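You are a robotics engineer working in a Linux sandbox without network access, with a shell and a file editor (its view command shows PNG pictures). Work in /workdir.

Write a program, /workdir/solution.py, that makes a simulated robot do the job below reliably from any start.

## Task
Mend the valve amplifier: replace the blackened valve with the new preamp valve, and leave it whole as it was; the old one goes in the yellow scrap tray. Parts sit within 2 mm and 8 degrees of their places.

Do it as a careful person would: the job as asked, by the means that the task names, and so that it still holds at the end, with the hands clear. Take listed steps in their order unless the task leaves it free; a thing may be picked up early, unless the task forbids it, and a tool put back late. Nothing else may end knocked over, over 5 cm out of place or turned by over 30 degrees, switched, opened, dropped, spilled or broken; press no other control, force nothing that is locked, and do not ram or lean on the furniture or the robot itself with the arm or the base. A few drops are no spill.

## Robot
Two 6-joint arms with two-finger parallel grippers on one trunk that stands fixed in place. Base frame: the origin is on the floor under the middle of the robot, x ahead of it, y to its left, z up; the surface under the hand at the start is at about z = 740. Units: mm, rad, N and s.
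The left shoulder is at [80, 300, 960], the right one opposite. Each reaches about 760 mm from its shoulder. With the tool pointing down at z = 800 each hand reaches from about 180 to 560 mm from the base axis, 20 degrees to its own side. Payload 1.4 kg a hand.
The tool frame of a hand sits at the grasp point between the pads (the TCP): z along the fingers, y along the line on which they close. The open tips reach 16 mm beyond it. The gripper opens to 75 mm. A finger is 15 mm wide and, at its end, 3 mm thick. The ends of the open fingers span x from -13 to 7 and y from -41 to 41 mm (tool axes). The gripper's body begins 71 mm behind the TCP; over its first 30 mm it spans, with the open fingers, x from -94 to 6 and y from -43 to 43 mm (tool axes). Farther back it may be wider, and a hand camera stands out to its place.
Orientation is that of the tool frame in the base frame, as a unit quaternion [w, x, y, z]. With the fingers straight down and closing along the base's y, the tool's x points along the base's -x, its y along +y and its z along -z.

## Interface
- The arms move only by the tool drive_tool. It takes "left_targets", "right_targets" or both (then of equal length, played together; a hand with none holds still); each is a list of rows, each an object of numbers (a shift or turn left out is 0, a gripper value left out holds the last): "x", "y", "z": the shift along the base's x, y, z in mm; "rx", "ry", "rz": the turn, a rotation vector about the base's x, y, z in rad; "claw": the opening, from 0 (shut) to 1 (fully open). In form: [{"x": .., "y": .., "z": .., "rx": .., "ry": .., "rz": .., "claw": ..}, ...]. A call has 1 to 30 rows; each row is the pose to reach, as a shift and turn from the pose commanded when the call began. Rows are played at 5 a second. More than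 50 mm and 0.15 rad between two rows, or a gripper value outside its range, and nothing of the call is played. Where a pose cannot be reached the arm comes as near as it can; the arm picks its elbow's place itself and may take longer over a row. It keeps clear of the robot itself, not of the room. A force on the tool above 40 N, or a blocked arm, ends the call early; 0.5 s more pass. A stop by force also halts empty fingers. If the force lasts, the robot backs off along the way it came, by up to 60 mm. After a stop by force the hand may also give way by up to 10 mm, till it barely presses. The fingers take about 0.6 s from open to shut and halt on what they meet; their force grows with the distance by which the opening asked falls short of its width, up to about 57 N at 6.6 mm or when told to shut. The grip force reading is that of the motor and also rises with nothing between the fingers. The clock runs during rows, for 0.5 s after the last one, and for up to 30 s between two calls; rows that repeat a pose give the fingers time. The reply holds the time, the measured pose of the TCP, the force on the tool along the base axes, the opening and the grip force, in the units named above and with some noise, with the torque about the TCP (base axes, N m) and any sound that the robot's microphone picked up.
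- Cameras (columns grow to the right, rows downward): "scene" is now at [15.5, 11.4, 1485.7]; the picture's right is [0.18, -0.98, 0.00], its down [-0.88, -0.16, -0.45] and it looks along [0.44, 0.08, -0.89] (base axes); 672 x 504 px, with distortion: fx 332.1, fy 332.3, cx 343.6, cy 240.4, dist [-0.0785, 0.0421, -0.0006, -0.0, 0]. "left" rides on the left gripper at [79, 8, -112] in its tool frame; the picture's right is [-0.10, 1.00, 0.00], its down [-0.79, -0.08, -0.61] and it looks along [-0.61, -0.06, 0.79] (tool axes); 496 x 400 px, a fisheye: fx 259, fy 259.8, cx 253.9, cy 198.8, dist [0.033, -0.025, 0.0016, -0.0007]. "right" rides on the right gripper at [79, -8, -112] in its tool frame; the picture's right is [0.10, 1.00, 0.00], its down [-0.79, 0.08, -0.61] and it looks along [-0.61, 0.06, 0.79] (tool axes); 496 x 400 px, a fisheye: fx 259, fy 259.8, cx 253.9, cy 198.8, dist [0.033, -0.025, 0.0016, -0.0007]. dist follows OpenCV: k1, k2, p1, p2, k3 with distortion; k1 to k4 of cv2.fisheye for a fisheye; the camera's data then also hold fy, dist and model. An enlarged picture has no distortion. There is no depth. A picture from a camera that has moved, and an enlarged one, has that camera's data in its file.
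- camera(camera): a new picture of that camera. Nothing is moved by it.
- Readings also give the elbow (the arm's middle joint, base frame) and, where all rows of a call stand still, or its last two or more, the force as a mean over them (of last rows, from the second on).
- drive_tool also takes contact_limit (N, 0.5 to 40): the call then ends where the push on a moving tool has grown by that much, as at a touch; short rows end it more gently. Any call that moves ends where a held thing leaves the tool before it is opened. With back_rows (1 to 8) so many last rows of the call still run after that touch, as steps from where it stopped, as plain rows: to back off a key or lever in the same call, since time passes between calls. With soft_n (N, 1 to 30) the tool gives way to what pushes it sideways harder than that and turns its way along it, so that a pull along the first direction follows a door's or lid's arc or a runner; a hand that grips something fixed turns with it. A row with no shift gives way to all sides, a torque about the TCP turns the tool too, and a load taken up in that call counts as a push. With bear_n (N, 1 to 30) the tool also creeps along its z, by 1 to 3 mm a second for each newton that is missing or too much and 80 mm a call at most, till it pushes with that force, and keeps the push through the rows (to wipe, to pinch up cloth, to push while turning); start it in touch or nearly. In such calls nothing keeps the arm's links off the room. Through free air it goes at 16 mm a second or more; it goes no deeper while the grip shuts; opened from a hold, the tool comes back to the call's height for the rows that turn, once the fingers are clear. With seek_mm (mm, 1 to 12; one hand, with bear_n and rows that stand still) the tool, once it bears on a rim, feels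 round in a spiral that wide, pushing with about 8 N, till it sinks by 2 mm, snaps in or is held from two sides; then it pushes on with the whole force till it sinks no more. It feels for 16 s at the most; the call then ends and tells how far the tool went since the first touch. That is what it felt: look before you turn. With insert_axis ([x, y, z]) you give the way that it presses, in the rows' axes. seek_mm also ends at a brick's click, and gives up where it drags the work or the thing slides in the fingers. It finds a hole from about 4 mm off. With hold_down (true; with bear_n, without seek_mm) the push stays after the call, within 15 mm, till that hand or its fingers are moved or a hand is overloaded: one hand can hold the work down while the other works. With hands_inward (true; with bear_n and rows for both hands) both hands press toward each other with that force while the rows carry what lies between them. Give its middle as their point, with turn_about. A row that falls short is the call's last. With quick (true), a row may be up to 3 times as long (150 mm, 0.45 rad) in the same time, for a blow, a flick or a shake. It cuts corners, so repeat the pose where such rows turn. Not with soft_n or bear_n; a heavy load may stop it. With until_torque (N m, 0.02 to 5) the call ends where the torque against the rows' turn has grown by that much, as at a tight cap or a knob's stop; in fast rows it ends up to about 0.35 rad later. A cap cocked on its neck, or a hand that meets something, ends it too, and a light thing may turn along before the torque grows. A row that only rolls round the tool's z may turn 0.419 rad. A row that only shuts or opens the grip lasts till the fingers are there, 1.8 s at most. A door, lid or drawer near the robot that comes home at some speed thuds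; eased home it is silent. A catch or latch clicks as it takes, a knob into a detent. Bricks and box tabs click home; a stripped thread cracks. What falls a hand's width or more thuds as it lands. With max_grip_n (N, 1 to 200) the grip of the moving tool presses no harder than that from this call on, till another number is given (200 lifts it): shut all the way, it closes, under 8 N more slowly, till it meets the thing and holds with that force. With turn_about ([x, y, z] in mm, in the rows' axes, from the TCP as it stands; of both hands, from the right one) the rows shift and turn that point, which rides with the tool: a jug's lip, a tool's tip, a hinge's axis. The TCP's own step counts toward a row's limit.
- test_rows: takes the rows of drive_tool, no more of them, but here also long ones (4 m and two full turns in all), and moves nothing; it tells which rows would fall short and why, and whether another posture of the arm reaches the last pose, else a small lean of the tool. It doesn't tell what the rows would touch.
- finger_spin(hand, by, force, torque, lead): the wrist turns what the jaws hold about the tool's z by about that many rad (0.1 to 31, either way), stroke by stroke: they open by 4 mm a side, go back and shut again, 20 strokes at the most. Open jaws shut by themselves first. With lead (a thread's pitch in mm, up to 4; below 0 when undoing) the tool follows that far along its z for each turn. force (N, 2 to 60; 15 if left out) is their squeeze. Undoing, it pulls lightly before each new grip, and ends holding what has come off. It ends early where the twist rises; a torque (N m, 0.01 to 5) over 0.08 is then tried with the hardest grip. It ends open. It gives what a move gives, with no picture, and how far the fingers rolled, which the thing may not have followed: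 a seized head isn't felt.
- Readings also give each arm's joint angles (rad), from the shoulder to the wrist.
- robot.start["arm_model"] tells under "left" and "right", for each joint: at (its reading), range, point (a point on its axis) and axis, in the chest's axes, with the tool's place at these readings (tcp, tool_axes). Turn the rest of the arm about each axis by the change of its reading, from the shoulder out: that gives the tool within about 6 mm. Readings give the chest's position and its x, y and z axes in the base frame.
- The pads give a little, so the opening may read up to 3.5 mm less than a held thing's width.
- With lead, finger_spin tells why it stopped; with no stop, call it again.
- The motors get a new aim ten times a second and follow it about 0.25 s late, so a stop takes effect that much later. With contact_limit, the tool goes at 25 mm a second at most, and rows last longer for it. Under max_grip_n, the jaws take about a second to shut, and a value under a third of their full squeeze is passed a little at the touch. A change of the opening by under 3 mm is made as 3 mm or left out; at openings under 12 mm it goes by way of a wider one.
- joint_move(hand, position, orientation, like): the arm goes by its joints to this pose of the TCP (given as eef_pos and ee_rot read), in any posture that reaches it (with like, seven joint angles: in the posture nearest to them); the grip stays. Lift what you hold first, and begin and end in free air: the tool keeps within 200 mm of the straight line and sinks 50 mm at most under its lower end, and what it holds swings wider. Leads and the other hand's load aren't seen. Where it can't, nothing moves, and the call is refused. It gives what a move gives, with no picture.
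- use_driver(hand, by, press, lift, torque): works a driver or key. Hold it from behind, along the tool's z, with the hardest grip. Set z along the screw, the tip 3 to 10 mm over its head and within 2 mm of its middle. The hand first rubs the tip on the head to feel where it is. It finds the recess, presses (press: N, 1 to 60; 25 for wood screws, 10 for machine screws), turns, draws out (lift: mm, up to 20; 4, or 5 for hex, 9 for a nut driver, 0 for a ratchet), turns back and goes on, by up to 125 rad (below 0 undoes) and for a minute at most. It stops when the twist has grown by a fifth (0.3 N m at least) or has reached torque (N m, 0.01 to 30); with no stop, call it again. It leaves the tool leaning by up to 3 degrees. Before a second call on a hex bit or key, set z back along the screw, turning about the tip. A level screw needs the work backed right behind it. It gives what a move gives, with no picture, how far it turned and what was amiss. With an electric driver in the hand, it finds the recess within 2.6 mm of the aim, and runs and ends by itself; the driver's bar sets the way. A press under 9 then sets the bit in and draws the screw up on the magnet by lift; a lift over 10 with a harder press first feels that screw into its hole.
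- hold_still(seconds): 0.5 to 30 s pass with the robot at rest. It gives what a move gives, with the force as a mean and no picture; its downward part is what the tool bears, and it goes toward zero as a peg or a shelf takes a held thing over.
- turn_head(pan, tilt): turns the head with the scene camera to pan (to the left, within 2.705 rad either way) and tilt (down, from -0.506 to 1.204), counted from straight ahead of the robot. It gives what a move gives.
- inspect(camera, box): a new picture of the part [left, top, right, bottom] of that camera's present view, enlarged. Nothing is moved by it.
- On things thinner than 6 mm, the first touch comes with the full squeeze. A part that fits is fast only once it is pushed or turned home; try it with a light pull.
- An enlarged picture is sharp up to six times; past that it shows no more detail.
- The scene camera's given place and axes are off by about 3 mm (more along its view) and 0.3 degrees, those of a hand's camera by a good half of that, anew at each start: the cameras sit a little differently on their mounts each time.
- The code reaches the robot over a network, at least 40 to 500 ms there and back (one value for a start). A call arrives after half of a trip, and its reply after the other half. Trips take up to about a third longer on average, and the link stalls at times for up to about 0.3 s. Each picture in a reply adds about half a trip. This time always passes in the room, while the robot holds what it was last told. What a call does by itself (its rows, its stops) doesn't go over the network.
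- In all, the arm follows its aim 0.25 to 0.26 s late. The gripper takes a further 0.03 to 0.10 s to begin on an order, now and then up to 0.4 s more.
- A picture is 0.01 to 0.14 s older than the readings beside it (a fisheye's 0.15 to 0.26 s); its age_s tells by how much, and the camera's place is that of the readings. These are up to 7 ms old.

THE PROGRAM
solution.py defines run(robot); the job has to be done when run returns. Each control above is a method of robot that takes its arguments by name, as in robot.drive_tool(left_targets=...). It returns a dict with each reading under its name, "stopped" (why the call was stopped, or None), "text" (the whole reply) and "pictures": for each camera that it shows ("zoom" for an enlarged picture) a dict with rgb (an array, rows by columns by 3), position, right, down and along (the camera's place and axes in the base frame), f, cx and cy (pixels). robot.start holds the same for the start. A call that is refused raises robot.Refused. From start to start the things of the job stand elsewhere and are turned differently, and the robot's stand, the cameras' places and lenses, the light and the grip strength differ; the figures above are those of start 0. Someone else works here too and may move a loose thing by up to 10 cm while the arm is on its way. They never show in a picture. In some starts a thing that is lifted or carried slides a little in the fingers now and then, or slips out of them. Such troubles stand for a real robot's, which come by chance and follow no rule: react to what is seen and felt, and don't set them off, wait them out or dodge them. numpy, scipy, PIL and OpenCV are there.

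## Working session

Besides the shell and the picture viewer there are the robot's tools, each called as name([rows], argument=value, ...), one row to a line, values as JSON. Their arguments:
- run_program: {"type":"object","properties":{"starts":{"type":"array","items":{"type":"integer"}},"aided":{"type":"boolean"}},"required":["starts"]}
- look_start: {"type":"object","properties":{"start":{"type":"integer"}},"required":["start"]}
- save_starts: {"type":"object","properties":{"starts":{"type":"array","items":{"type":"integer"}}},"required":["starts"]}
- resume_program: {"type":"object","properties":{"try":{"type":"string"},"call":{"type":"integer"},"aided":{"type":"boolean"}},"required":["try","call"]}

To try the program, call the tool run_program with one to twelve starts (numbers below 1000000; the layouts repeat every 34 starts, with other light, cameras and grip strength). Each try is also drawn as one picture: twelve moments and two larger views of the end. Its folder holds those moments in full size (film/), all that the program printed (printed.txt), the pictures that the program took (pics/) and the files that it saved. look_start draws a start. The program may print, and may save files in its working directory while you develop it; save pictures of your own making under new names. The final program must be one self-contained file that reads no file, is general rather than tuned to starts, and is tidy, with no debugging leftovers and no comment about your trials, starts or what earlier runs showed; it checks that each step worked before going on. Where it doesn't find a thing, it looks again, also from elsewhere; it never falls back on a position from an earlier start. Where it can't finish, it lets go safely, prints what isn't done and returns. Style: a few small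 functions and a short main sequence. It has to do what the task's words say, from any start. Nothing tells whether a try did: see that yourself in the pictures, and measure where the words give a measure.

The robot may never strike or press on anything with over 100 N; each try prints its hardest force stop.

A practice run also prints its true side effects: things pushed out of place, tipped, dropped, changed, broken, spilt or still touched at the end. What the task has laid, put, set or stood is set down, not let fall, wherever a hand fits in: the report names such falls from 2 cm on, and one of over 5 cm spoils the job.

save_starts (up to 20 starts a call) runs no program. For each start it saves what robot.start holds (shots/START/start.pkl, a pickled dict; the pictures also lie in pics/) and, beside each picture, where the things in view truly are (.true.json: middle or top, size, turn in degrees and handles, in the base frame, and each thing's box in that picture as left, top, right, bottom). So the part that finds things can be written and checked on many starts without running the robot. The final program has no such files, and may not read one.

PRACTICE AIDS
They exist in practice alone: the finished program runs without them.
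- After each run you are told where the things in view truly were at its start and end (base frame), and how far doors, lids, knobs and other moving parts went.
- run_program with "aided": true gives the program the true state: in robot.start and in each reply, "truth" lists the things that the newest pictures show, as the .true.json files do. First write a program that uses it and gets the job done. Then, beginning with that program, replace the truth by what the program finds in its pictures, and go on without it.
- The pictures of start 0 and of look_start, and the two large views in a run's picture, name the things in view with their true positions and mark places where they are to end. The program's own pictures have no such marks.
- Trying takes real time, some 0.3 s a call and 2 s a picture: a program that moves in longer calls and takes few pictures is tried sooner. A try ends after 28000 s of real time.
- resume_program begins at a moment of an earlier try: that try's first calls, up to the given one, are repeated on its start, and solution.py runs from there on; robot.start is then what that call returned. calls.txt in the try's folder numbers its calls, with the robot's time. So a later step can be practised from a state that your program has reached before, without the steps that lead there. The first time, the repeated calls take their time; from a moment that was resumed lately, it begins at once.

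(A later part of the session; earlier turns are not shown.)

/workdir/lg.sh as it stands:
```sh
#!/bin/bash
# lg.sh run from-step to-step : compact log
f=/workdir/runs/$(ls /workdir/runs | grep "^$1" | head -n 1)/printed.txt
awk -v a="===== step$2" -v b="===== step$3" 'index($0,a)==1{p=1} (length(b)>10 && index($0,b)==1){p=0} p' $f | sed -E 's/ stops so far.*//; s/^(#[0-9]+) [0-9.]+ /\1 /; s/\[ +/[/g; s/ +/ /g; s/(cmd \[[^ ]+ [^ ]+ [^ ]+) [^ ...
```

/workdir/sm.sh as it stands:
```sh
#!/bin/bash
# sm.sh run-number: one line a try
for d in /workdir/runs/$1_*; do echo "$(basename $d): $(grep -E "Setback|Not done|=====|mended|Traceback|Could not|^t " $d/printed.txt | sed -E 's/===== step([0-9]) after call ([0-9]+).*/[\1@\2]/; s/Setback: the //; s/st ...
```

run_program(starts=[80,81,82,83,84,85,86,87,102,103,104,105], aided=true)

```text
start 80: the program ran to its end; ended at 416 s after 292 calls; force stops 0; side effects: none; picture: runs/024_start80/film.png
truly, at the start (base frame, mm): valve cage middle [377.0, 30.0, 861.0], turned -90.0 degrees; preamp valve middle [423.0, 269.0, 784.0], turned -87.0 degrees; power valve middle [377.0, 30.0, 833.0], turned -90.0 degrees; rectifier valve middle [377.0, -40.0, 829.0], turned -90.0 degrees; shield can middle [377.0, 100.0, 835.0], turned -90.0 degrees; yellow scrap tray top [444.0, -244.0, 744.0], turned -80.0 degrees; valve stand middle [423.0, 269.0, 752.0], turned -87.0 degrees; yellow scrap tray middle [444.0, -244.0, 755.0], turned -80.0 degrees; valve amplifier middle [400.0, 30.0, 800.0], turned -90.0 degrees; leaflet middle [642.0, 49.0, 873.0], turned -86.0 degrees
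truly, at the end (base frame, mm): valve cage middle [377.0, 30.0, 861.0], turned -90.0 degrees; power valve middle [377.0, 30.0, 833.0], turned -90.0 degrees; rectifier valve middle [377.0, -40.0, 829.0], turned -90.0 degrees; shield can middle [377.0, 100.0, 835.0], turned -89.0 degrees; blackened valve middle [450.0, -242.0, 760.0], turned -78.0 degrees; yellow scrap tray top [444.0, -244.0, 744.0], turned -80.0 degrees; valve stand middle [423.0, 269.0, 752.0], turned -87.0 degrees; yellow scrap tray middle [444.0, -244.0, 755.0], turned -80.0 degrees

start 81: the program ran to its end; ended at 475 s after 340 calls; force stops 0; side effects: none; picture: runs/024_start81/film.png
truly, at the start (base frame, mm): valve cage middle [377.0, 80.0, 861.0], turned -90.0 degrees; preamp valve middle [430.0, 310.0, 784.0], turned -90.0 degrees; power valve middle [377.0, 80.0, 833.0], turned -90.0 degrees; rectifier valve middle [377.0, 10.0, 829.0], turned -90.0 degrees; shield can middle [377.0, 150.0, 835.0], turned -90.0 degrees; yellow scrap tray top [435.0, -201.0, 744.0], turned -89.0 degrees; valve stand middle [430.0, 310.0, 752.0], turned -90.0 degrees; yellow scrap tray middle [435.0, -201.0, 755.0], turned -89.0 degrees; valve amplifier middle [400.0, 80.0, 800.0], turned -90.0 degrees; leaflet middle [644.0, -23.0, 873.0], turned -80.0 degrees
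truly, at the end (base frame, mm): valve cage middle [377.0, 80.0, 861.0], turned -90.0 degrees; power valve middle [377.0, 80.0, 833.0], turned -90.0 degrees; rectifier valve middle [377.0, 10.0, 829.0], turned -90.0 degrees; shield can middle [377.0, 150.0, 835.0], turned -90.0 degrees; blackened valve middle [437.0, -197.0, 760.0], turned -79.0 degrees; yellow scrap tray top [435.0, -201.0, 744.0], turned -89.0 degrees; valve stand middle [430.0, 310.0, 752.0], turned -90.0 degrees; yellow scrap tray middle [435.0, -201.0, 755.0], turned -89.0 degrees; valve amplifier middle [400.0, 80.0, 800.0], turned -90.0 degrees

start 82: the program ran to its end; ended at 427 s after 293 calls; force stops 0; side effects: none; picture: runs/024_start82/film.png
truly, at the start (base frame, mm): valve cage middle [427.0, 30.0, 861.0], turned -90.0 degrees; preamp valve middle [477.0, 279.0, 784.0], turned -87.0 degrees; power valve middle [427.0, 30.0, 833.0], turned -90.0 degrees; rectifier valve middle [427.0, -40.0, 829.0], turned -90.0 degrees; shield can middle [427.0, 100.0, 835.0], turned -90.0 degrees; yellow scrap tray top [488.0, -266.0, 744.0], turned -91.0 degrees; valve stand middle [477.0, 279.0, 752.0], turned -87.0 degrees; yellow scrap tray middle [488.0, -266.0, 755.0], turned -91.0 degrees; valve amplifier middle [450.0, 30.0, 800.0], turned -90.0 degrees
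truly, at the end (base frame, mm): valve cage middle [427.0, 30.0, 861.0], turned -90.0 degrees; power valve middle [427.0, 30.0, 833.0], turned -90.0 degrees; rectifier valve middle [427.0, -40.0, 829.0], turned -90.0 degrees; shield can middle [427.0, 100.0, 835.0], turned -90.0 degrees; blackened valve middle [488.0, -262.0, 760.0], turned -79.0 degrees; yellow scrap tray top [488.0, -266.0, 744.0], turned -91.0 degrees; valve stand middle [478.0, 279.0, 752.0], turned -87.0 degrees; yellow scrap tray middle [488.0, -266.0, 755.0], turned -91.0 degrees

start 83: the program ran to its end; ended at 468 s after 270 calls; force stops 0; side effects: none; picture: runs/024_start83/film.png
truly, at the start (base frame, mm): valve cage middle [377.0, 130.0, 861.0], turned -90.0 degrees; preamp valve middle [423.0, 379.0, 784.0], turned -102.0 degrees; power valve middle [377.0, 130.0, 833.0], turned -90.0 degrees; rectifier valve middle [377.0, 60.0, 829.0], turned -90.0 degrees; shield can middle [377.0, 200.0, 835.0], turned -90.0 degrees; yellow scrap tray top [467.0, -150.0, 744.0], turned -115.0 degrees; valve stand middle [423.0, 379.0, 752.0], turned -102.0 degrees; valve amplifier middle [400.0, 130.0, 800.0], turned -90.0 degrees; yellow scrap tray middle [467.0, -150.0, 755.0], turned -115.0 degrees; leaflet middle [674.0, 203.0, 873.0], turned -84.0 degrees
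truly, at the end (base frame, mm): valve cage middle [377.0, 130.0, 861.0], turned -90.0 degrees; power valve middle [377.0, 130.0, 833.0], turned -90.0 degrees; rectifier valve middle [377.0, 60.0, 829.0], turned -90.0 degrees; shield can middle [377.0, 200.0, 835.0], turned -90.0 degrees; blackened valve middle [471.0, -141.0, 759.0], turned -76.0 degrees; yellow scrap tray top [467.0, -150.0, 744.0], turned -115.0 degrees; valve stand middle [423.0, 379.0, 752.0], turned -102.0 degrees; valve amplifier middle [400.0, 130.0, 800.0], turned -90.0 degrees; yellow scrap tray middle [467.0, -150.0, 755.0], turned -115.0 degrees

start 84: the program ran to its end; ended at 496 s after 282 calls; force stops 0; side effects: none; picture: runs/024_start84/film.png
truly, at the start (base frame, mm): valve cage middle [377.0, 80.0, 861.0], turned -90.0 degrees; preamp valve middle [425.0, 318.0, 784.0], turned -88.0 degrees; power valve middle [377.0, 80.0, 833.0], turned -90.0 degrees; rectifier valve middle [377.0, 10.0, 829.0], turned -90.0 degrees; shield can middle [377.0, 150.0, 835.0], turned -90.0 degrees; yellow scrap tray top [436.0, -211.0, 744.0], turned -87.0 degrees; valve stand middle [425.0, 318.0, 752.0], turned -88.0 degrees; yellow scrap tray middle [436.0, -211.0, 755.0], turned -87.0 degrees; valve amplifier middle [400.0, 80.0, 800.0], turned -90.0 degrees; leaflet middle [648.0, 39.0, 873.0], turned -80.0 degrees
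truly, at the end (base frame, mm): valve cage middle [377.0, 80.0, 861.0], turned -90.0 degrees; power valve middle [377.0, 80.0, 833.0], turned -90.0 degrees; rectifier valve middle [377.0, 10.0, 829.0], turned -90.0 degrees; shield can middle [377.0, 150.0, 835.0], turned -90.0 degrees; blackened valve middle [440.0, -204.0, 759.0], turned -77.0 degrees; yellow scrap tray top [436.0, -211.0, 744.0], turned -87.0 degrees; valve stand middle [425.0, 318.0, 752.0], turned -88.0 degrees; yellow scrap tray middle [436.0, -211.0, 755.0], turned -87.0 degrees; valve amplifier middle [400.0, 80.0, 800.0], turned -90.0 degrees

start 85: the program ran to its end; ended at 467 s after 295 calls; force stops 0; side effects: none; picture: runs/024_start85/film.png
truly, at the start (base frame, mm): valve cage middle [427.0, 30.0, 861.0], turned -90.0 degrees; preamp valve middle [478.0, 303.0, 784.0], turned -91.0 degrees; power valve middle [427.0, 30.0, 833.0], turned -90.0 degrees; rectifier valve middle [427.0, -40.0, 829.0], turned -90.0 degrees; shield can middle [427.0, 100.0, 835.0], turned -90.0 degrees; yellow scrap tray top [513.0, -267.0, 744.0], turned -90.0 degrees; valve stand middle [478.0, 303.0, 752.0], turned -91.0 degrees; yellow scrap tray middle [513.0, -267.0, 755.0], turned -90.0 degrees; valve amplifier middle [450.0, 30.0, 800.0], turned -90.0 degrees; leaflet middle [724.0, -51.0, 873.0], turned -103.0 degrees
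truly, at the end (base frame, mm): valve cage middle [427.0, 30.0, 861.0], turned -90.0 degrees; power valve middle [427.0, 30.0, 833.0], turned -90.0 degrees; rectifier valve middle [427.0, -40.0, 829.0], turned -90.0 degrees; shield can middle [427.0, 100.0, 835.0], turned -90.0 degrees; blackened valve middle [516.0, -264.0, 760.0], turned -80.0 degrees; yellow scrap tray top [513.0, -267.0, 744.0], turned -90.0 degrees; valve stand middle [478.0, 303.0, 752.0], turned -91.0 degrees; yellow scrap tray middle [513.0, -267.0, 755.0], turned -90.0 degrees

start 86: the program ran to its end; ended at 405 s after 296 calls; force stops 0; side effects: none; picture: runs/024_start86/film.png
truly, at the start (base frame, mm): valve cage middle [377.0, 30.0, 861.0], turned -90.0 degrees; preamp valve middle [432.0, 297.0, 784.0], turned -97.0 degrees; power valve middle [377.0, 30.0, 833.0], turned -90.0 degrees; rectifier valve middle [377.0, -40.0, 829.0], turned -90.0 degrees; shield can middle [377.0, 100.0, 835.0], turned -90.0 degrees; yellow scrap tray top [440.0, -240.0, 744.0], turned -90.0 degrees; valve stand middle [432.0, 297.0, 752.0], turned -97.0 degrees; yellow scrap tray middle [440.0, -240.0, 755.0], turned -90.0 degrees; valve amplifier middle [400.0, 30.0, 800.0], turned -90.0 degrees; leaflet middle [674.0, 50.0, 873.0], turned -109.0 degrees
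truly, at the end (base frame, mm): valve cage middle [377.0, 29.0, 861.0], turned -90.0 degrees; power valve middle [377.0, 30.0, 833.0], turned -90.0 degrees; rectifier valve middle [377.0, -40.0, 829.0], turned -90.0 degrees; shield can middle [377.0, 100.0, 835.0], turned -91.0 degrees; blackened valve middle [447.0, -240.0, 760.0], turned -83.0 degrees; yellow scrap tray top [440.0, -240.0, 744.0], turned -90.0 degrees; valve stand middle [432.0, 297.0, 752.0], turned -97.0 degrees; yellow scrap tray middle [440.0, -240.0, 755.0], turned -90.0 degrees

start 87: the program ran to its end; ended at 442 s after 294 calls; force stops 0; side effects: none; picture: runs/024_start87/film.png
truly, at the start (base frame, mm): valve cage middle [427.0, 80.0, 861.0], turned -90.0 degrees; preamp valve middle [474.0, 316.0, 784.0], turned -82.0 degrees; power valve middle [427.0, 80.0, 833.0], turned -90.0 degrees; rectifier valve middle [427.0, 10.0, 829.0], turned -90.0 degrees; shield can middle [427.0, 150.0, 835.0], turned -90.0 degrees; yellow scrap tray top [536.0, -218.0, 744.0], turned -60.0 degrees; valve stand middle [474.0, 316.0, 752.0], turned -82.0 degrees; yellow scrap tray middle [536.0, -218.0, 755.0], turned -60.0 degrees; valve amplifier middle [450.0, 80.0, 800.0], turned -90.0 degrees; leaflet middle [694.0, 181.0, 873.0], turned -95.0 degrees
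truly, at the end (base frame, mm): valve cage middle [427.0, 80.0, 861.0], turned -90.0 degrees; power valve middle [427.0, 80.0, 833.0], turned -90.0 degrees; rectifier valve middle [427.0, 10.0, 829.0], turned -90.0 degrees; shield can middle [427.0, 150.0, 835.0], turned -90.0 degrees; blackened valve middle [539.0, -208.0, 760.0], turned -82.0 degrees; yellow scrap tray top [536.0, -218.0, 744.0], turned -60.0 degrees; valve stand middle [475.0, 316.0, 752.0], turned -82.0 degrees; yellow scrap tray middle [536.0, -218.0, 755.0], turned -60.0 degrees; valve amplifier middle [450.0, 80.0, 800.0], turned -90.0 degrees

start 102: the program ran to its end; ended at 496 s after 298 calls; force stops 0; side effects: none; picture: runs/024_start102/film.png
truly, at the start (base frame, mm): valve cage middle [427.0, 30.0, 861.0], turned -90.0 degrees; preamp valve middle [483.0, 269.0, 784.0], turned -90.0 degrees; power valve middle [427.0, 30.0, 833.0], turned -90.0 degrees; rectifier valve middle [427.0, -40.0, 829.0], turned -90.0 degrees; shield can middle [427.0, 100.0, 835.0], turned -90.0 degrees; yellow scrap tray top [492.0, -245.0, 744.0], turned -86.0 degrees; valve stand middle [483.0, 269.0, 752.0], turned -90.0 degrees; yellow scrap tray middle [492.0, -245.0, 755.0], turned -86.0 degrees; valve amplifier middle [450.0, 30.0, 800.0], turned -90.0 degrees; leaflet middle [729.0, 22.0, 873.0], turned -74.0 degrees
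truly, at the end (base frame, mm): valve cage middle [427.0, 29.0, 861.0], turned -90.0 degrees; power valve middle [427.0, 30.0, 833.0], turned -90.0 degrees; rectifier valve middle [427.0, -40.0, 829.0], turned -90.0 degrees; shield can middle [427.0, 100.0, 835.0], turned -91.0 degrees; blackened valve middle [499.0, -244.0, 760.0], turned -85.0 degrees; yellow scrap tray top [492.0, -245.0, 744.0], turned -86.0 degrees; valve stand middle [484.0, 269.0, 752.0], turned -90.0 degrees; yellow scrap tray middle [492.0, -245.0, 755.0], turned -86.0 degrees

start 103: the program ran to its end; ended at 409 s after 272 calls; force stops 0; side effects: none; picture: runs/024_start103/film.png
truly, at the start (base frame, mm): valve cage middle [377.0, 80.0, 861.0], turned -90.0 degrees; preamp valve middle [430.0, 327.0, 784.0], turned -87.0 degrees; rectifier valve middle [377.0, 10.0, 829.0], turned -90.0 degrees; shield can middle [377.0, 150.0, 835.0], turned -90.0 degrees; yellow scrap tray top [440.0, -190.0, 744.0], turned -90.0 degrees; valve stand middle [430.0, 327.0, 752.0], turned -87.0 degrees; yellow scrap tray middle [440.0, -190.0, 755.0], turned -90.0 degrees; valve amplifier middle [400.0, 80.0, 800.0], turned -90.0 degrees; leaflet middle [679.0, -17.0, 873.0], turned -109.0 degrees
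truly, at the end (base frame, mm): valve cage middle [377.0, 80.0, 861.0], turned -90.0 degrees; power valve middle [377.0, 80.0, 833.0], turned -90.0 degrees; rectifier valve middle [377.0, 10.0, 829.0], turned -90.0 degrees; shield can middle [377.0, 150.0, 835.0], turned -90.0 degrees; blackened valve middle [445.0, -187.0, 760.0], turned -82.0 degrees; yellow scrap tray top [440.0, -190.0, 744.0], turned -90.0 degrees; valve stand middle [431.0, 327.0, 752.0], turned -87.0 degrees; yellow scrap tray middle [440.0, -190.0, 755.0], turned -90.0 degrees; valve amplifier middle [400.0, 80.0, 800.0], turned -90.0 degrees

start 104: the program ran to its end; ended at 460 s after 282 calls; force stops 0; side effects: none; picture: runs/024_start104/film.png
truly, at the start (base frame, mm): valve cage middle [477.0, 30.0, 861.0], turned -90.0 degrees; preamp valve middle [528.0, 276.0, 784.0], turned -94.0 degrees; power valve middle [477.0, 30.0, 833.0], turned -90.0 degrees; rectifier valve middle [477.0, -40.0, 829.0], turned -90.0 degrees; shield can middle [477.0, 100.0, 835.0], turned -90.0 degrees; yellow scrap tray top [561.0, -259.0, 744.0], turned -61.0 degrees; valve stand middle [528.0, 276.0, 752.0], turned -94.0 degrees; yellow scrap tray middle [561.0, -259.0, 755.0], turned -61.0 degrees; valve amplifier middle [500.0, 30.0, 800.0], turned -90.0 degrees
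truly, at the end (base frame, mm): valve cage middle [477.0, 30.0, 861.0], turned -90.0 degrees; power valve middle [477.0, 30.0, 833.0], turned -90.0 degrees; rectifier valve middle [477.0, -40.0, 829.0], turned -90.0 degrees; shield can middle [477.0, 100.0, 835.0], turned -90.0 degrees; blackened valve middle [565.0, -260.0, 759.0], turned -83.0 degrees; yellow scrap tray top [561.0, -259.0, 744.0], turned -61.0 degrees; valve stand middle [528.0, 276.0, 752.0], turned -94.0 degrees; yellow scrap tray middle [561.0, -259.0, 755.0], turned -61.0 degrees

start 105: the program ran to its end; ended at 487 s after 287 calls; force stops 0; side effects: none; picture: runs/024_start105/film.png
truly, at the start (base frame, mm): valve cage middle [377.0, 30.0, 861.0], turned -90.0 degrees; preamp valve middle [430.0, 260.0, 784.0], turned -90.0 degrees; power valve middle [377.0, 30.0, 833.0], turned -90.0 degrees; rectifier valve middle [377.0, -40.0, 829.0], turned -90.0 degrees; shield can middle [377.0, 100.0, 835.0], turned -90.0 degrees; yellow scrap tray top [446.0, -227.0, 744.0], turned -105.0 degrees; valve stand middle [430.0, 260.0, 752.0], turned -90.0 degrees; yellow scrap tray middle [446.0, -227.0, 755.0], turned -105.0 degrees; valve amplifier middle [400.0, 30.0, 800.0], turned -90.0 degrees; leaflet middle [679.0, 27.0, 873.0], turned -104.0 degrees
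truly, at the end (base frame, mm): valve cage middle [377.0, 30.0, 861.0], turned -90.0 degrees; power valve middle [377.0, 30.0, 833.0], turned -90.0 degrees; rectifier valve middle [377.0, -40.0, 829.0], turned -90.0 degrees; shield can middle [377.0, 100.0, 835.0], turned -90.0 degrees; blackened valve middle [447.0, -223.0, 760.0], turned -79.0 degrees; yellow scrap tray top [446.0, -227.0, 744.0], turned -105.0 degrees; valve stand middle [430.0, 260.0, 752.0], turned -90.0 degrees; yellow scrap tray middle [446.0, -227.0, 755.0], turned -105.0 degrees
```

```bash
cd /workdir && ./sm.sh 024; python3 dev/t20.py 024 | cut -c1-200; ./lg.sh 024_start81 3 5 | grep -E "seat|Setback|=====" | grep -vE "best<|anchor" | cut -c1-150 | tail -n 75
```

```text
024_start102: [0@0] [1@48] [2@88] [3@124] [4@183] [5@250] The amplifier is mended. t None cpu 40 
024_start103: [0@0] [1@49] [2@89] [3@126] [4@170] [5@228] The amplifier is mended. t None cpu 43 
024_start104: [0@0] [1@49] [2@94] [3@130] [4@175] [5@233] The amplifier is mended. t None cpu 39 
024_start105: [0@0] [1@52] [2@93] [3@132] [4@183] [5@242] The amplifier is mended. t None cpu 38 
024_start80: [0@0] [1@50] [2@89] [3@127] [4@172] [5@228] cage is not to be seen where it was looked for. The amplifier is mended. t None cpu 47 
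024_start81: [0@0] [1@48] [2@88] [3@128] [4@173] [5@230] cage slipped out of the left hand. The amplifier is mended. t None cpu 59 
024_start82: [0@0] [1@46] [2@90] right hand's camera does not make out the amplifier. [3@140] [4@192] [5@248] The amplifier is mended. t None cpu 45 
024_start83: [0@0] [1@48] [2@83] [3@120] [4@170] [5@225] The amplifier is mended. t None cpu 42 
024_start84: [0@0] [1@46] [2@85] right hand's camera does not make out the amplifier. [3@134] [4@182] [5@239] The amplifier is mended. t None cpu 50 
024_start85: [0@0] [1@52] [2@94] [3@136] [4@183] [5@244] The amplifier is mended. t None cpu 38 
024_start86: [0@0] [1@48] [2@90] [3@129] [4@178] [5@250] The amplifier is mended. t None cpu 39 
024_start87: [0@0] [1@49] [2@91] [3@132] [4@180] [5@243] The amplifier is mended. t None cpu 39 
(0, 'anchor<see<fetch', 1) 12 n [180 183 198 222] share [0.69 0.74 0.76] rot [3.1 5.  6. ] retry []
(0, 'anchor<see<fetch', 2) 12 n [108 110 115 133] share [0.65 0.68 0.71] rot [1.1 1.5 1.5] retry []
(0, 'anchor<see<fetch', 3) 12 n [137 138 142 160] share [0.74 0.76 0.79] rot [0.3 0.5 0.7] retry []
(1, 'anchor<see<fetch', 1) 12 n [336 338 360 399] share [0.79 0.8  0.84] rot [1.7 2.8 3. ] retry []
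(1, 'anchor<see<fetch', 2) 12 n [321 321 340 357] share [0.69 0.71 0.78] rot [0.4 0.7 0.8] retry []
(1, 'anchor<see_load<carry<put_aside', 1) 12 n [279 280 292 317] share [0.78 0.79 0.82] rot [0.4 0.7 0.9] retry []
(1, 'anchor<see_load<carry<put_aside', 2) 12 n [59 61 63 69] share [0.59 0.66 0.7 ] rot [2.7 4.1 4.4] retry [(1, 0.8, 70, 31, 4, '24_102', 21), (2, 0.83, 74, 32, 4, '24_102', 22), (2, 0.66, 72, 27, 9,
(1, 'anchor<see_load<carry<put_aside', 3) 12 n [ 42  74  79 110] share [0.25 0.47 0.52] rot [2.8 4.6 5. ] retry [(2, 0.51, 70, 24, 2, '24_84', 27)]
(2, 'anchor<see<fetch', 1) 12 n [263 263 280 312] share [0.68 0.69 0.76] rot [4.  6.5 7.3] retry []
(2, 'anchor<see<fetch', 2) 12 n [ 92  97 127 143] share [0.4  0.45 0.64] rot [1.1 2.  2.1] retry [(2, 0.48, 103, 5, 2, '24_82', 37), (1, 0.55, 113, 5, 1, '24_84', 36)]
(2, 'anchor<see<fetch', 3) 16 n [112 136 162 281] share [0.56 0.64 0.68] rot [0.6 1.1 2. ] retry []
(2, 'anchor<see<scrap', 1) 12 n [ 59  70 113 172] share [0.78 0.79 0.87] rot [3.9 5.7 6. ] retry []
(3, 'anchor<see<fetch', 1) 12 n [134 139 168 184] share [0.6  0.6  0.71] rot [1.9 2.3 3.3] retry []
(3, 'anchor<see<fetch', 2) 12 n [122 122 139 161] share [0.38 0.44 0.6 ] rot [0.9 1.  1.3] retry []
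(3, 'anchor<see_load<carry<put_in_place', 1) 12 n [163 168 176 245] share [0.67 0.67 0.74] rot [0.8 0.9 1.1] retry []
(3, 'anchor<see_load<carry<put_in_place', 2) 12 n [281 282 293 313] share [0.78 0.82 0.86] rot [1.7 2.6 3.3] retry []
(3, 'anchor<see_load<seat<put_in_place', 1) 12 n [280 282 293 316] share [0.75 0.77 0.81] rot [0.3 0.5 0.6] retry []
(3, 'anchor<see_load<seat<put_in_place', 2) 1 n [300 300 300 300] share [0.81 0.81 0.81] rot [0.3 0.3 0.3] retry []
(4, 'anchor<see<fetch', 1) 12 n [ 55  92 141 172] share [0.22 0.44 0.6 ] rot [3.1 4.3 4.6] retry []
(4, 'anchor<see<fetch', 2) 12 n [ 64  68  76 113] share [0.35 0.39 0.43] rot [0.5 0.6 2.2] retry [(1, 0.5, 82, 12, 1, '24_82', 76), (2, 0.54, 86, 14, 1, '24_82', 77)]
(4, 'anchor<see_load<carry<put_in_place', 1) 12 n [57 58 59 67] share [0.64 0.67 0.73] rot [1.  1.7 3.4] retry []
(4, 'anchor<see_load<carry<put_in_place', 2) 12 n [270 271 291 332] share [0.78 0.8  0.86] rot [3.  4.2 4.5] retry []
(4, 'anchor<see_load<seat<put_in_place', 1) 12 n [287 300 310 329] share [0.79 0.82 0.85] rot [0.3 0.6 0.7] retry []
(4, 'anchor<see_load<seat<put_in_place', 2) 2 n [255 257 266 278] share [0.74 0.75 0.78] rot [0.2 0.2 0.2] retry []
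(5, 'anchor<see<fetch', 1) 12 n [ 0  0 16 31] share [0.   0.   0.03] rot [0.6 2.3 2.3] retry []
(5, 'anchor<see<fetch', 2) 12 n [19 26 31 35] share [0.18 0.57 0.87] rot [2.  3.1 3.3] retry []
(5, 'anchor<see<fetch', 3) 6 n [ 0  9 31 84] share [0.   0.06 0.51] rot [2.3 2.9 3.2] retry []
===== step3 after call 128 cpu 26
 fit59 see_load<seat<put_in_place [374.2 148.9 823.7 0.6 1.1 0. ] d [0.8 -1.1 -0.8 -0.2 0.5 -0.2] share 0.65 n 117
#154 l move<settle<seat<put_in_place [372.5 144.5 860.3] cmd [-0.4 -3.3 -4.] short [1. 0.3 1.3] F [2.2 -0.9 0.4] w 27.8 32.4
#155 l move<settle<seat<put_in_place [373.4 144.3 860.6] cmd [1. 0.3 1.3] short [0.1 0.5 1.] F [2.9 -0.2 -0.5] w 27.8 31.8
#156 l lower<seat<put_in_place [373.7 145. 858.7] cmd [0. 0.2 -3.] short [-0.3 -0.5 -1.1] F [1.2 -1.8 0.5] w 27.8 32.1
#157 l lower<seat<put_in_place [374.7 145.6 857.6] cmd [-0.1 -0.1 -3.] short [-1.1 -0.7 -1.9] F [-1.3 -0.7 0.9] w 27.8 32.0
#158 l lower<seat<put_in_place [374.3 145. 854.7] cmd [-0.5 -0.3 -3.] short [-0.1 0.3 -0.1] F [-0.6 0.2 1.1] w 27.8 31.6
#159 l lower<seat<put_in_place [374.5 144.9 850.2] cmd [-0.3 -0.1 -3.] short [-0.5 0. 1.5] F [-1.7 0.7 0.3] w 27.8 31.2
#160 l lower<seat<put_in_place [373.7 145.2 848.1] cmd [-0.4 -0. -3.] short [0.4 -0.3 -0.9] F [1.2 -0.2 0.8] w 27.8 32.3
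#161 l lower<seat<put_in_place [373.5 144.4 844.8] cmd [-0.1 -0.2 -3.] short [0.1 0.6 0.3] F [0.3 -0.5 1.9] w 27.8 31.2
#162 l lower<seat<put_in_place [373.5 145. 843.7] cmd [-0. 0.2 -3.] short [-0. -0.4 -1.9] F [-0.7 0.2 6.5] w 27.8 31.3
#163 l lower<seat<put_in_place [373.7 144.4 842.3] cmd [-0. -0.1 -3.] short [-0.2 0.5 -1.6] F [-6.2 3. 13.7] w 27.8 31.4
#164 l press<seat<put_in_place [373.7 144.7 841.6] cmd [0. 0. -2.5] short [0. -0.3 -1.8] F [-5.2 2.4 21.2] w 27.8 31.5
#165 l press<seat<put_in_place [373.4 144.9 840.6] cmd [0. 0. -2.5] short [0.3 -0.2 -1.5] F [-5. 2.2 23.4] w 27.8 31.3 heard: snap
#166 l ease_off<let_go<seat<put_in_place [373.9 144.8 842.7] cmd [0. 0. 9.4] short [-0.5 0.1 7.3] F [-4.4 1.3 0.5] w 27.8 31.5
#167 l set_opening<let_go<seat<put_in_place [374.4 145.1 843. ] cmd [0. 0. 0.] short [-0.5 -0.3 -0.3] F [-2.9 1.8 0.2] w 55.7 0.0
#168 l move<let_go<seat<put_in_place [376.4 143.5 900.6] cmd [0. 0. 60.] short [-2. 1.6 2.4] F [-0.3 -0.1 -1.6] w 55.7 0.0
===== step4 after call 173 cpu 31
 fit79 see_load<seat<put_in_place [374.3 145.8 866. 0.6 -0.1 0.3] d [-0.1 -0.4 0.3 0. -0. -0. ] share 0.58 n 136
#197 l lower<seat<put_in_place [374.9 144.1 900. ] cmd [0.2 -0.1 -3.] short [-0.5 0.8 -2.8] F [1.5 0.1 0.4] w 40.0 26.7
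#198 l lower<seat<put_in_place [374.9 144.1 897.3] cmd [-0.1 0.3 -3.] short [-0.1 0.3 -0.3] F [-0.3 0.7 1.5] w 40.0 26.9
#199 l lower<seat<put_in_place [374.9 144.5 894.7] cmd [-0.1 0.3 -3.] short [-0.1 -0.1 -0.4] F [-0.2 0.4 1.7] w 40.0 26.9
#200 l lower<seat<put_in_place [374.4 144.1 890.9] cmd [-0.1 0.1 -3.] short [0.4 0.5 0.8] F [0.1 -0.6 0.9] w 40.0 27.3
#201 l lower<seat<put_in_place [374.7 143.7 888.7] cmd [0.1 0.3 -3.] short [-0.2 0.7 -0.8] F [-0.9 -0.1 0.4] w 40.0 26.5
#202 l lower<seat<put_in_place [374.2 144.5 885.4] cmd [-0. 0.4 -3.] short [0.5 -0.4 0.3] F [-0.3 0. 0.8] w 40.0 27.1
#203 l lower<seat<put_in_place [374.6 144.7 882.4] cmd [0.2 0.1 -3.] short [-0.2 -0.1 0.] F [-0.6 -0.1 1.3] w 40.0 27.4
#204 l lower<seat<put_in_place [375.1 144.2 879.3] cmd [0. 0. -3.] short [-0.5 0.5 0.1] F [-0.7 -1. 3.2] w 40.0 27.3
#205 l lower<seat<put_in_place [375.5 145.8 876.3] cmd [-0.2 0.2 -3.] short [-0.6 -1.4 0.] F [-0.4 -0.7 1.8] w 40.0 26.8
#206 l lower<seat<put_in_place [374.4 145.5 873.2] cmd [-0.4 -0.4 -3.] short [0.7 -0.1 0.1] F [-1.6 0.9 1.3] w 40.0 27.1
#207 l lower<seat<put_in_place [373.9 144.5 870.2] cmd [0.1 -0.3 -3.] short [0.6 0.7 0.] F [-0.2 -0.1 1.8] w 40.0 27.0
#208 l lower<seat<put_in_place [374.3 145.1 867.5] cmd [0.3 0.1 -3.] short [-0.1 -0.5 -0.3] F [0. -0.2 1.8] w 40.0 26.9
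#209 l lower<seat<put_in_place [374.7 144.7 864.8] cmd [0.1 -0.1 -3.] short [-0.3 0.3 -0.3] F [0.6 0. 2.3] w 40.0 26.9
#210 l lower<seat<put_in_place [375. 145.4 861.7] cmd [-0. 0. -3.] short [-0.3 -0.7 0.1] F [0.1 0.5 1.5] w 40.0 26.9
#211 l lower<seat<put_in_place [375.5 144.6 858.5] cmd [-0.2 -0.3 -3.] short [-0.7 0.5 0.2] F [0.1 -0.2 2. ] w 40.0 27.0
#212 l lower<seat<put_in_place [374.4 144.5 855.6] cmd [-0.4 0.1 -3.] short [0.7 0.2 -0.1] F [-0.2 0.3 2. ] w 40.0 26.8
#213 l lower<seat<put_in_place [373.1 144.3 851.7] cmd [0.1 0.1 -3.] short [1.4 0.3 0.9] F [1.1 0.4 1. ] w 40.0 26.7
#214 l lower<seat<put_in_place [374.5 144.2 849.7] cmd [0.6 0.2 -3.] short [-0.8 0.3 -1.] F [0. 0.1 1. ] w 40.0 27.0
#215 l lower<seat<put_in_place [374.7 145. 846.2] cmd [0. 0.2 -3.] short [-0.2 -0.6 0.5] F [-1.6 0.4 1.2] w 40.0 26.9
#216 l lower<seat<put_in_place [374. 144.4 842.9] cmd [-0. -0.1 -3.] short [0.7 0.5 0.3] F [-1.5 1.1 1.7] w 40.0 27.4
#217 l lower<seat<put_in_place [374.4 144.4 841. ] cmd [0.2 0.1 -3.] short [-0.2 0.1 -1.1] F [-0.8 1.1 2.4] w 40.0 27.4
#218 l lower<seat<put_in_place [374.5 145.5 837.4] cmd [0.1 0.1 -3.] short [-0. -1. 0.6] F [-0.3 0.8 2. ] w 40.0 27.0
#219 l lower<seat<put_in_place [374.5 145.3 834.5] cmd [0. -0.3 -3.] short [0. -0.1 -0.1] F [-1. -0.3 2.2] w 40.0 26.8
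#220 l lower<seat<put_in_place [374.4 145.3 833.4] cmd [0. -0.2 -3.] short [0.1 -0.2 -1.9] F [-3.3 1.5 10.9] w 40.0 27.6
#221 l press<seat<put_in_place [374.3 145.1 832.5] cmd [0. 0. -2.5] short [0.1 0.2 -1.6] F [-3.6 1.2 17.2] w 40.0 27.1
#222 l press<seat<put_in_place [374.2 145.5 831.4] cmd [0. 0. -2.5] short [0.1 -0.4 -1.4] F [-3.6 1.7 22. ] w 40.0 27.1 heard: snap
#223 l ease_off<let_go<seat<put_in_place [374.6 145.3 833.5] cmd [0. 0. 8.8] short [-0.4 0.2 6.7] F [-2.2 1.1 0.9] w 40.0 26.7
#224 l set_opening<let_go<seat<put_in_place [375.3 144.9 833.9] cmd [0. 0. 0.] short [-0.7 0.4 -0.4] F [-2.1 0.2 -0.7] w 58.0 0.1
#225 l move<let_go<seat<put_in_place [376.7 144.6 891.7] cmd [0. 0. 60.] short [-1.4 0.3 2.2] F [0.4 0.1 -2.4] w 58.0 0.1
```

```bash
cd /workdir && ./lg.sh 024_start81 5 | grep -vE "best<see_load|anchor" | cut -c1-185 | sed -n '16,75p'
```

```text
#246 l move<fetch [233.3 -92.7 869.5] cmd [-0.1 -1.8 12.9] short [0.9 -5. 5.] F [-0.2 -1.3 -7.1] w 13.9 54.8
#247 l move<fetch [237.1 -98. 888. ] cmd [0.9 -5. 19.] short [-2.9 0.3 0.5] F [0. -0.9 -4.6] w 13.9 55.2
#248 l move<rise<carry<put_in_place [239.8 -105.2 933.9] cmd [0. 0. 131.9] short [-2.7 7.2 86.] F [-1. 0. -2.2] w 0.0 42.1 stopped in row 4 (left hand): the held thing left the tool; th
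Setback: the cage slipped out of the left hand.
--- survey step5 after call 248
#249 l move<rise<travel<park<survey [240.5 -106.5 947.4] cmd [0. 0. 16.1] short [-0.7 1.3 2.6] F [0.1 -0.1 -1.6] w 0.0 42.1
#250 l move<travel<park<survey<survey [270.2 419.8 1002.9] cmd [29.5 526.5 52.6] short [-0.2 0.2 -2.9] F [-1.7 -1. -1.3] w 0.0 42.2
 truth cage [251, -95, 799] 3 0
 fit92 best<find<find<survey<survey [374.1 75.3 801.4 0. 0. -0.4] d [-0.9 0.3 -0.6 0. 0. -0.4] share 0.78 n 356
 fit93 survey<survey [374.5 74.6 799.7 0. 0. -0.3] d [0.4 -0.7 -1.6 0. 0. 0.1] share 0.79 n 386
 fit94 best<look_for<locate [250.9 -100.7 736.8 -1.4 -1.9 2.4] d [3.3 -3.3 -0.9 -1.4 -1.9 2.7] share 0.76 n 240
#255 l move<travel<fetch [246.6 -92.3 948.1] cmd [-23.2 -517.8 -52.9] short [0.4 -5.7 1.9] F [-2.3 2.9 -0.7] w 59.7 0.1
#256 l move<travel<fetch [247.3 -99.8 919.1] cmd [0.4 -5.7 -30.4] short [-0.3 1.8 -1.4] F [1. 0.2 1.9] w 59.7 0.1
 fit98 see<fetch [225.3 -105.7 747.4 -0.8 5.7 2. ] d [-25.6 -5. 10.6 0.5 7.6 -0.5] share 0.81 n 164
#258 l move<settle<fetch [238. -106.2 929.3] cmd [-10.8 -4.2 8.8] short [-1.5 2.2 -1.4] F [-1.9 3.7 -0.5] w 59.7 0.1
#259 l move<settle<fetch [235.5 -104.5 928.1] cmd [-1.5 2.2 -1.4] short [1. 0.5 -0.2] F [-2.2 3.2 0. ] w 59.7 0.0
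#260 l move<settle<fetch [234.6 -102.7 891.9] cmd [1. 0.5 -35.2] short [1.9 -1.3 1.] F [-0.2 0.5 1.3] w 59.7 0.0
 fit102 see<fetch [231.2 -102.4 745.5 -0.2 4. 2.5] d [5.9 3.3 -1.9 0.6 -1.6 0.5] share 0.91 n 182
#262 l move<settle<fetch [237.4 -101.1 888.3] cmd [4.6 0.9 -0.7] short [1.8 -0.7 2.9] F [2.6 -2.1 -0.5] w 59.7 0.1
#263 l move<settle<fetch [239.3 -101.6 889.9] cmd [1.8 -0.7 2.9] short [-0.1 -0.2 1.3] F [1.4 -1.6 -2.1] w 59.7 0.1
#264 l move<settle<fetch [239.8 -102.8 863.6] cmd [-0.1 -0.2 -30.7] short [-0.6 1. -4.4] F [0. 0.4 1.9] w 59.7 0.1
#265 l move<settle<fetch [241.3 -101.6 859. ] cmd [-0.6 1. -4.4] short [-2.1 -0.2 0.2] F [0. -0.3 1.5] w 59.7 0.1
#266 l move<settle<fetch [238.8 -101.9 858.4] cmd [-2.1 -0.2 0.2] short [0.4 0.1 0.8] F [0.1 -0.7 0.1] w 59.7 0.1
#267 l set_opening<fetch [237.9 -101.7 858. ] cmd [0. 0. 0.] short [0.9 -0.2 0.4] F [-1.5 3.2 3.5] w 13.9 54.7
#268 l move<fetch [237.6 -100.4 860.6] cmd [0. 0. 8.] short [0.3 -1.3 5.4] F [0.1 -0.3 -6.6] w 13.9 54.8
#269 l move<fetch [235.4 -97. 869.4] cmd [0.3 -1.3 13.4] short [2.5 -4.7 4.6] F [0.2 -0.3 -7.6] w 13.9 55.1
#270 l move<fetch [239.3 -101.6 888.1] cmd [2.5 -4.7 18.6] short [-1.4 -0.1 -0.1] F [0.9 -1.8 -6.4] w 13.9 54.8
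#271 l move<rise<carry<put_in_place [239.2 -103.4 1018.7] cmd [0. 0. 130.9] short [0.1 1.8 0.3] F [0.7 -0.7 -5.2] w 13.9 55.4
 truth cage [252, -99, 958] 3 0
 fit103 see_load<carry<put_in_place [248.6 -102.8 896. 1. 0.3 3. ] d [15.4 1.1 -10.2 1.2 -3.4 0.7] share 0.91 n 197
#273 l move<rise<travel<carry<put_in_place [239.7 -103.9 1030.2] cmd [0. 0. 10.1] short [-0.5 0.5 -1.4] F [-0.6 1.2 -7.5] w 13.9 54.7
#274 l move<travel<carry<put_in_place [367.1 77.8 1030.1] cmd [124.9 180.6 -3.5] short [-2.5 -1.1 -3.4] F [-5. 1.3 -7. ] w 13.9 55.7
 truth cage [373, 74, 978] 1 3
 fit105 see_load<carry<put_in_place [371. 66.2 915.2 -2.3 0.8 1. ] d [-6.7 -10.5 7.7 -2.6 1.1 -0. ] share 0.81 n 184
#276 l move<settle<carry<put_in_place [364.5 79.5 1009.8] cmd [2.1 3.9 -23.1] short [4.7 2.2 -2.8] F [0.3 -0.1 -1.8] w 13.9 55.0
#277 l move<settle<carry<put_in_place [369.3 80.7 1007.3] cmd [4.7 2.2 -2.8] short [-0.1 1. -0.3] F [-0.6 0.6 -2.2] w 13.9 55.2
 truth cage [376, 80, 956] 0 0
 fit107 see_load<carry<put_in_place [374.5 73.8 893.1 -0.4 0.1 -0.7] d [-0.2 0.8 1. -0.2 0.1 0. ] share 0.82 n 189
#279 l move<settle<carry<put_in_place [368.6 81.6 952.8] cmd [-0.2 -0.1 -53.3] short [0.5 -1. 1.2] F [-3.1 1.7 -4.7] w 13.9 54.7
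 truth cage [376, 82, 901] 0 0
 fit109 see_load<seat<put_in_place [374.4 76.6 838.5 0.1 -0.3 -0.6] d [-0.4 1. -0.1 0.1 0.2 -0.2] share 0.96 n 191
#281 l move<settle<seat<put_in_place [370.1 80.4 934.8] cmd [0.6 -1.8 -18.8] short [-0.9 -0.6 -0.8] F [0.8 -0.1 -1.6] w 13.9 54.9
#282 l move<settle<seat<put_in_place [369.2 80.3 932.7] cmd [-0.9 -0.6 -0.8] short [0. -0.5 1.3] F [1.6 -0.1 -2.4] w 13.9 55.1
#283 l move<settle<seat<put_in_place [369.5 80. 932.7] cmd [0. -0.5 1.3] short [-0.3 -0.2 1.3] F [0.7 -0.1 -2.3] w 13.9 54.6
#284 l move<settle<seat<put_in_place [371.1 79.8 933.9] cmd [-0.3 -0.2 1.3] short [-1.9 -0. 0.1] F [-3.8 2.2 -5.2] w 13.9 55.1
#285 l move<settle<seat<put_in_place [369.6 79.8 934.5] cmd [-1.9 -0. 0.1] short [-0.4 -0. -0.5] F [-5.3 1.6 -5.9] w 13.9 55.0
#286 l lower<seat<put_in_place [369.6 80.3 932.7] cmd [-0.2 -0. -3.] short [-0.2 -0.5 -1.2] F [-1.5 1.2 -3.6] w 13.9 55.1
#287 l lower<seat<put_in_place [367.8 80.7 927.8] cmd [-0.2 -0.2 -3.] short [1.6 -0.6 1.9] F [1.2 -1.2 -2.4] w 13.9 54.8
#288 l lower<seat<put_in_place [368.7 81.1 925.1] cmd [0.6 -0.4 -3.] short [-0.3 -0.8 -0.3] F [-2.2 -0.2 -3.8] w 13.9 55.2
#289 l lower<seat<put_in_place [368.8 80.8 921.4] cmd [0.2 -0.5 -3.] short [0.1 -0.2 0.7] F [2.4 -0.9 -3. ] w 13.9 54.8
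#290 l lower<seat<put_in_place [369.7 79.9 919. ] cmd [0.2 -0.4 -3.] short [-0.7 0.5 -0.6] F [-3.9 1. -3.8] w 13.9 55.4
#291 l lower<seat<put_in_place [369. 79.6 918. ] cmd [-0.2 -0. -3.] short [0.5 0.3 -2.] F [1.7 1. 1.2] w 13.9 55.0
#292 l lower<seat<put_in_place [369.1 79.3 917.1] cmd [0.1 0.1 -3.] short [-0. 0.4 -2.1] F [1. 3.5 7. ] w 13.9 54.3
#293 l ease_off<let_go<seat<put_in_place [369.4 78.9 917.8] cmd [0. 0. 2.8] short [-0.3 0.4 2.1] F [-1.9 2.9 -0.8] w 13.9 54.8
#294 l set_opening<let_go<seat<put_in_place [370.9 75.8 920.1] cmd [0. 0. 0.] short [-1.5 3.1 -2.3] F [2.9 0. 1. ] w 49.9 0.1
#295 l move<let_go<seat<put_in_place [373.1 74.8 979.1] cmd [0. 0. 60.] short [-2.2 1. 1.] F [0.3 -0.4 -2.4] w 49.9 0.0
--- survey step5 after call 295
#296 l move<travel<park<survey<survey [269.9 418.8 1002.5] cmd [-103.1 345.2 20.9] short [0.1 1.2 -2.5] F [-1.2 -1.6 -2.2] w 49.9 0.0
 truth cage [377, 80, 861] 0 0
 fit111 best<find<find<survey<survey [374. 75.4 801.9 0. 0. -0.3] d [9. 20.4 -0.1 0. 0. -12.3] share 0.70 n 318
```

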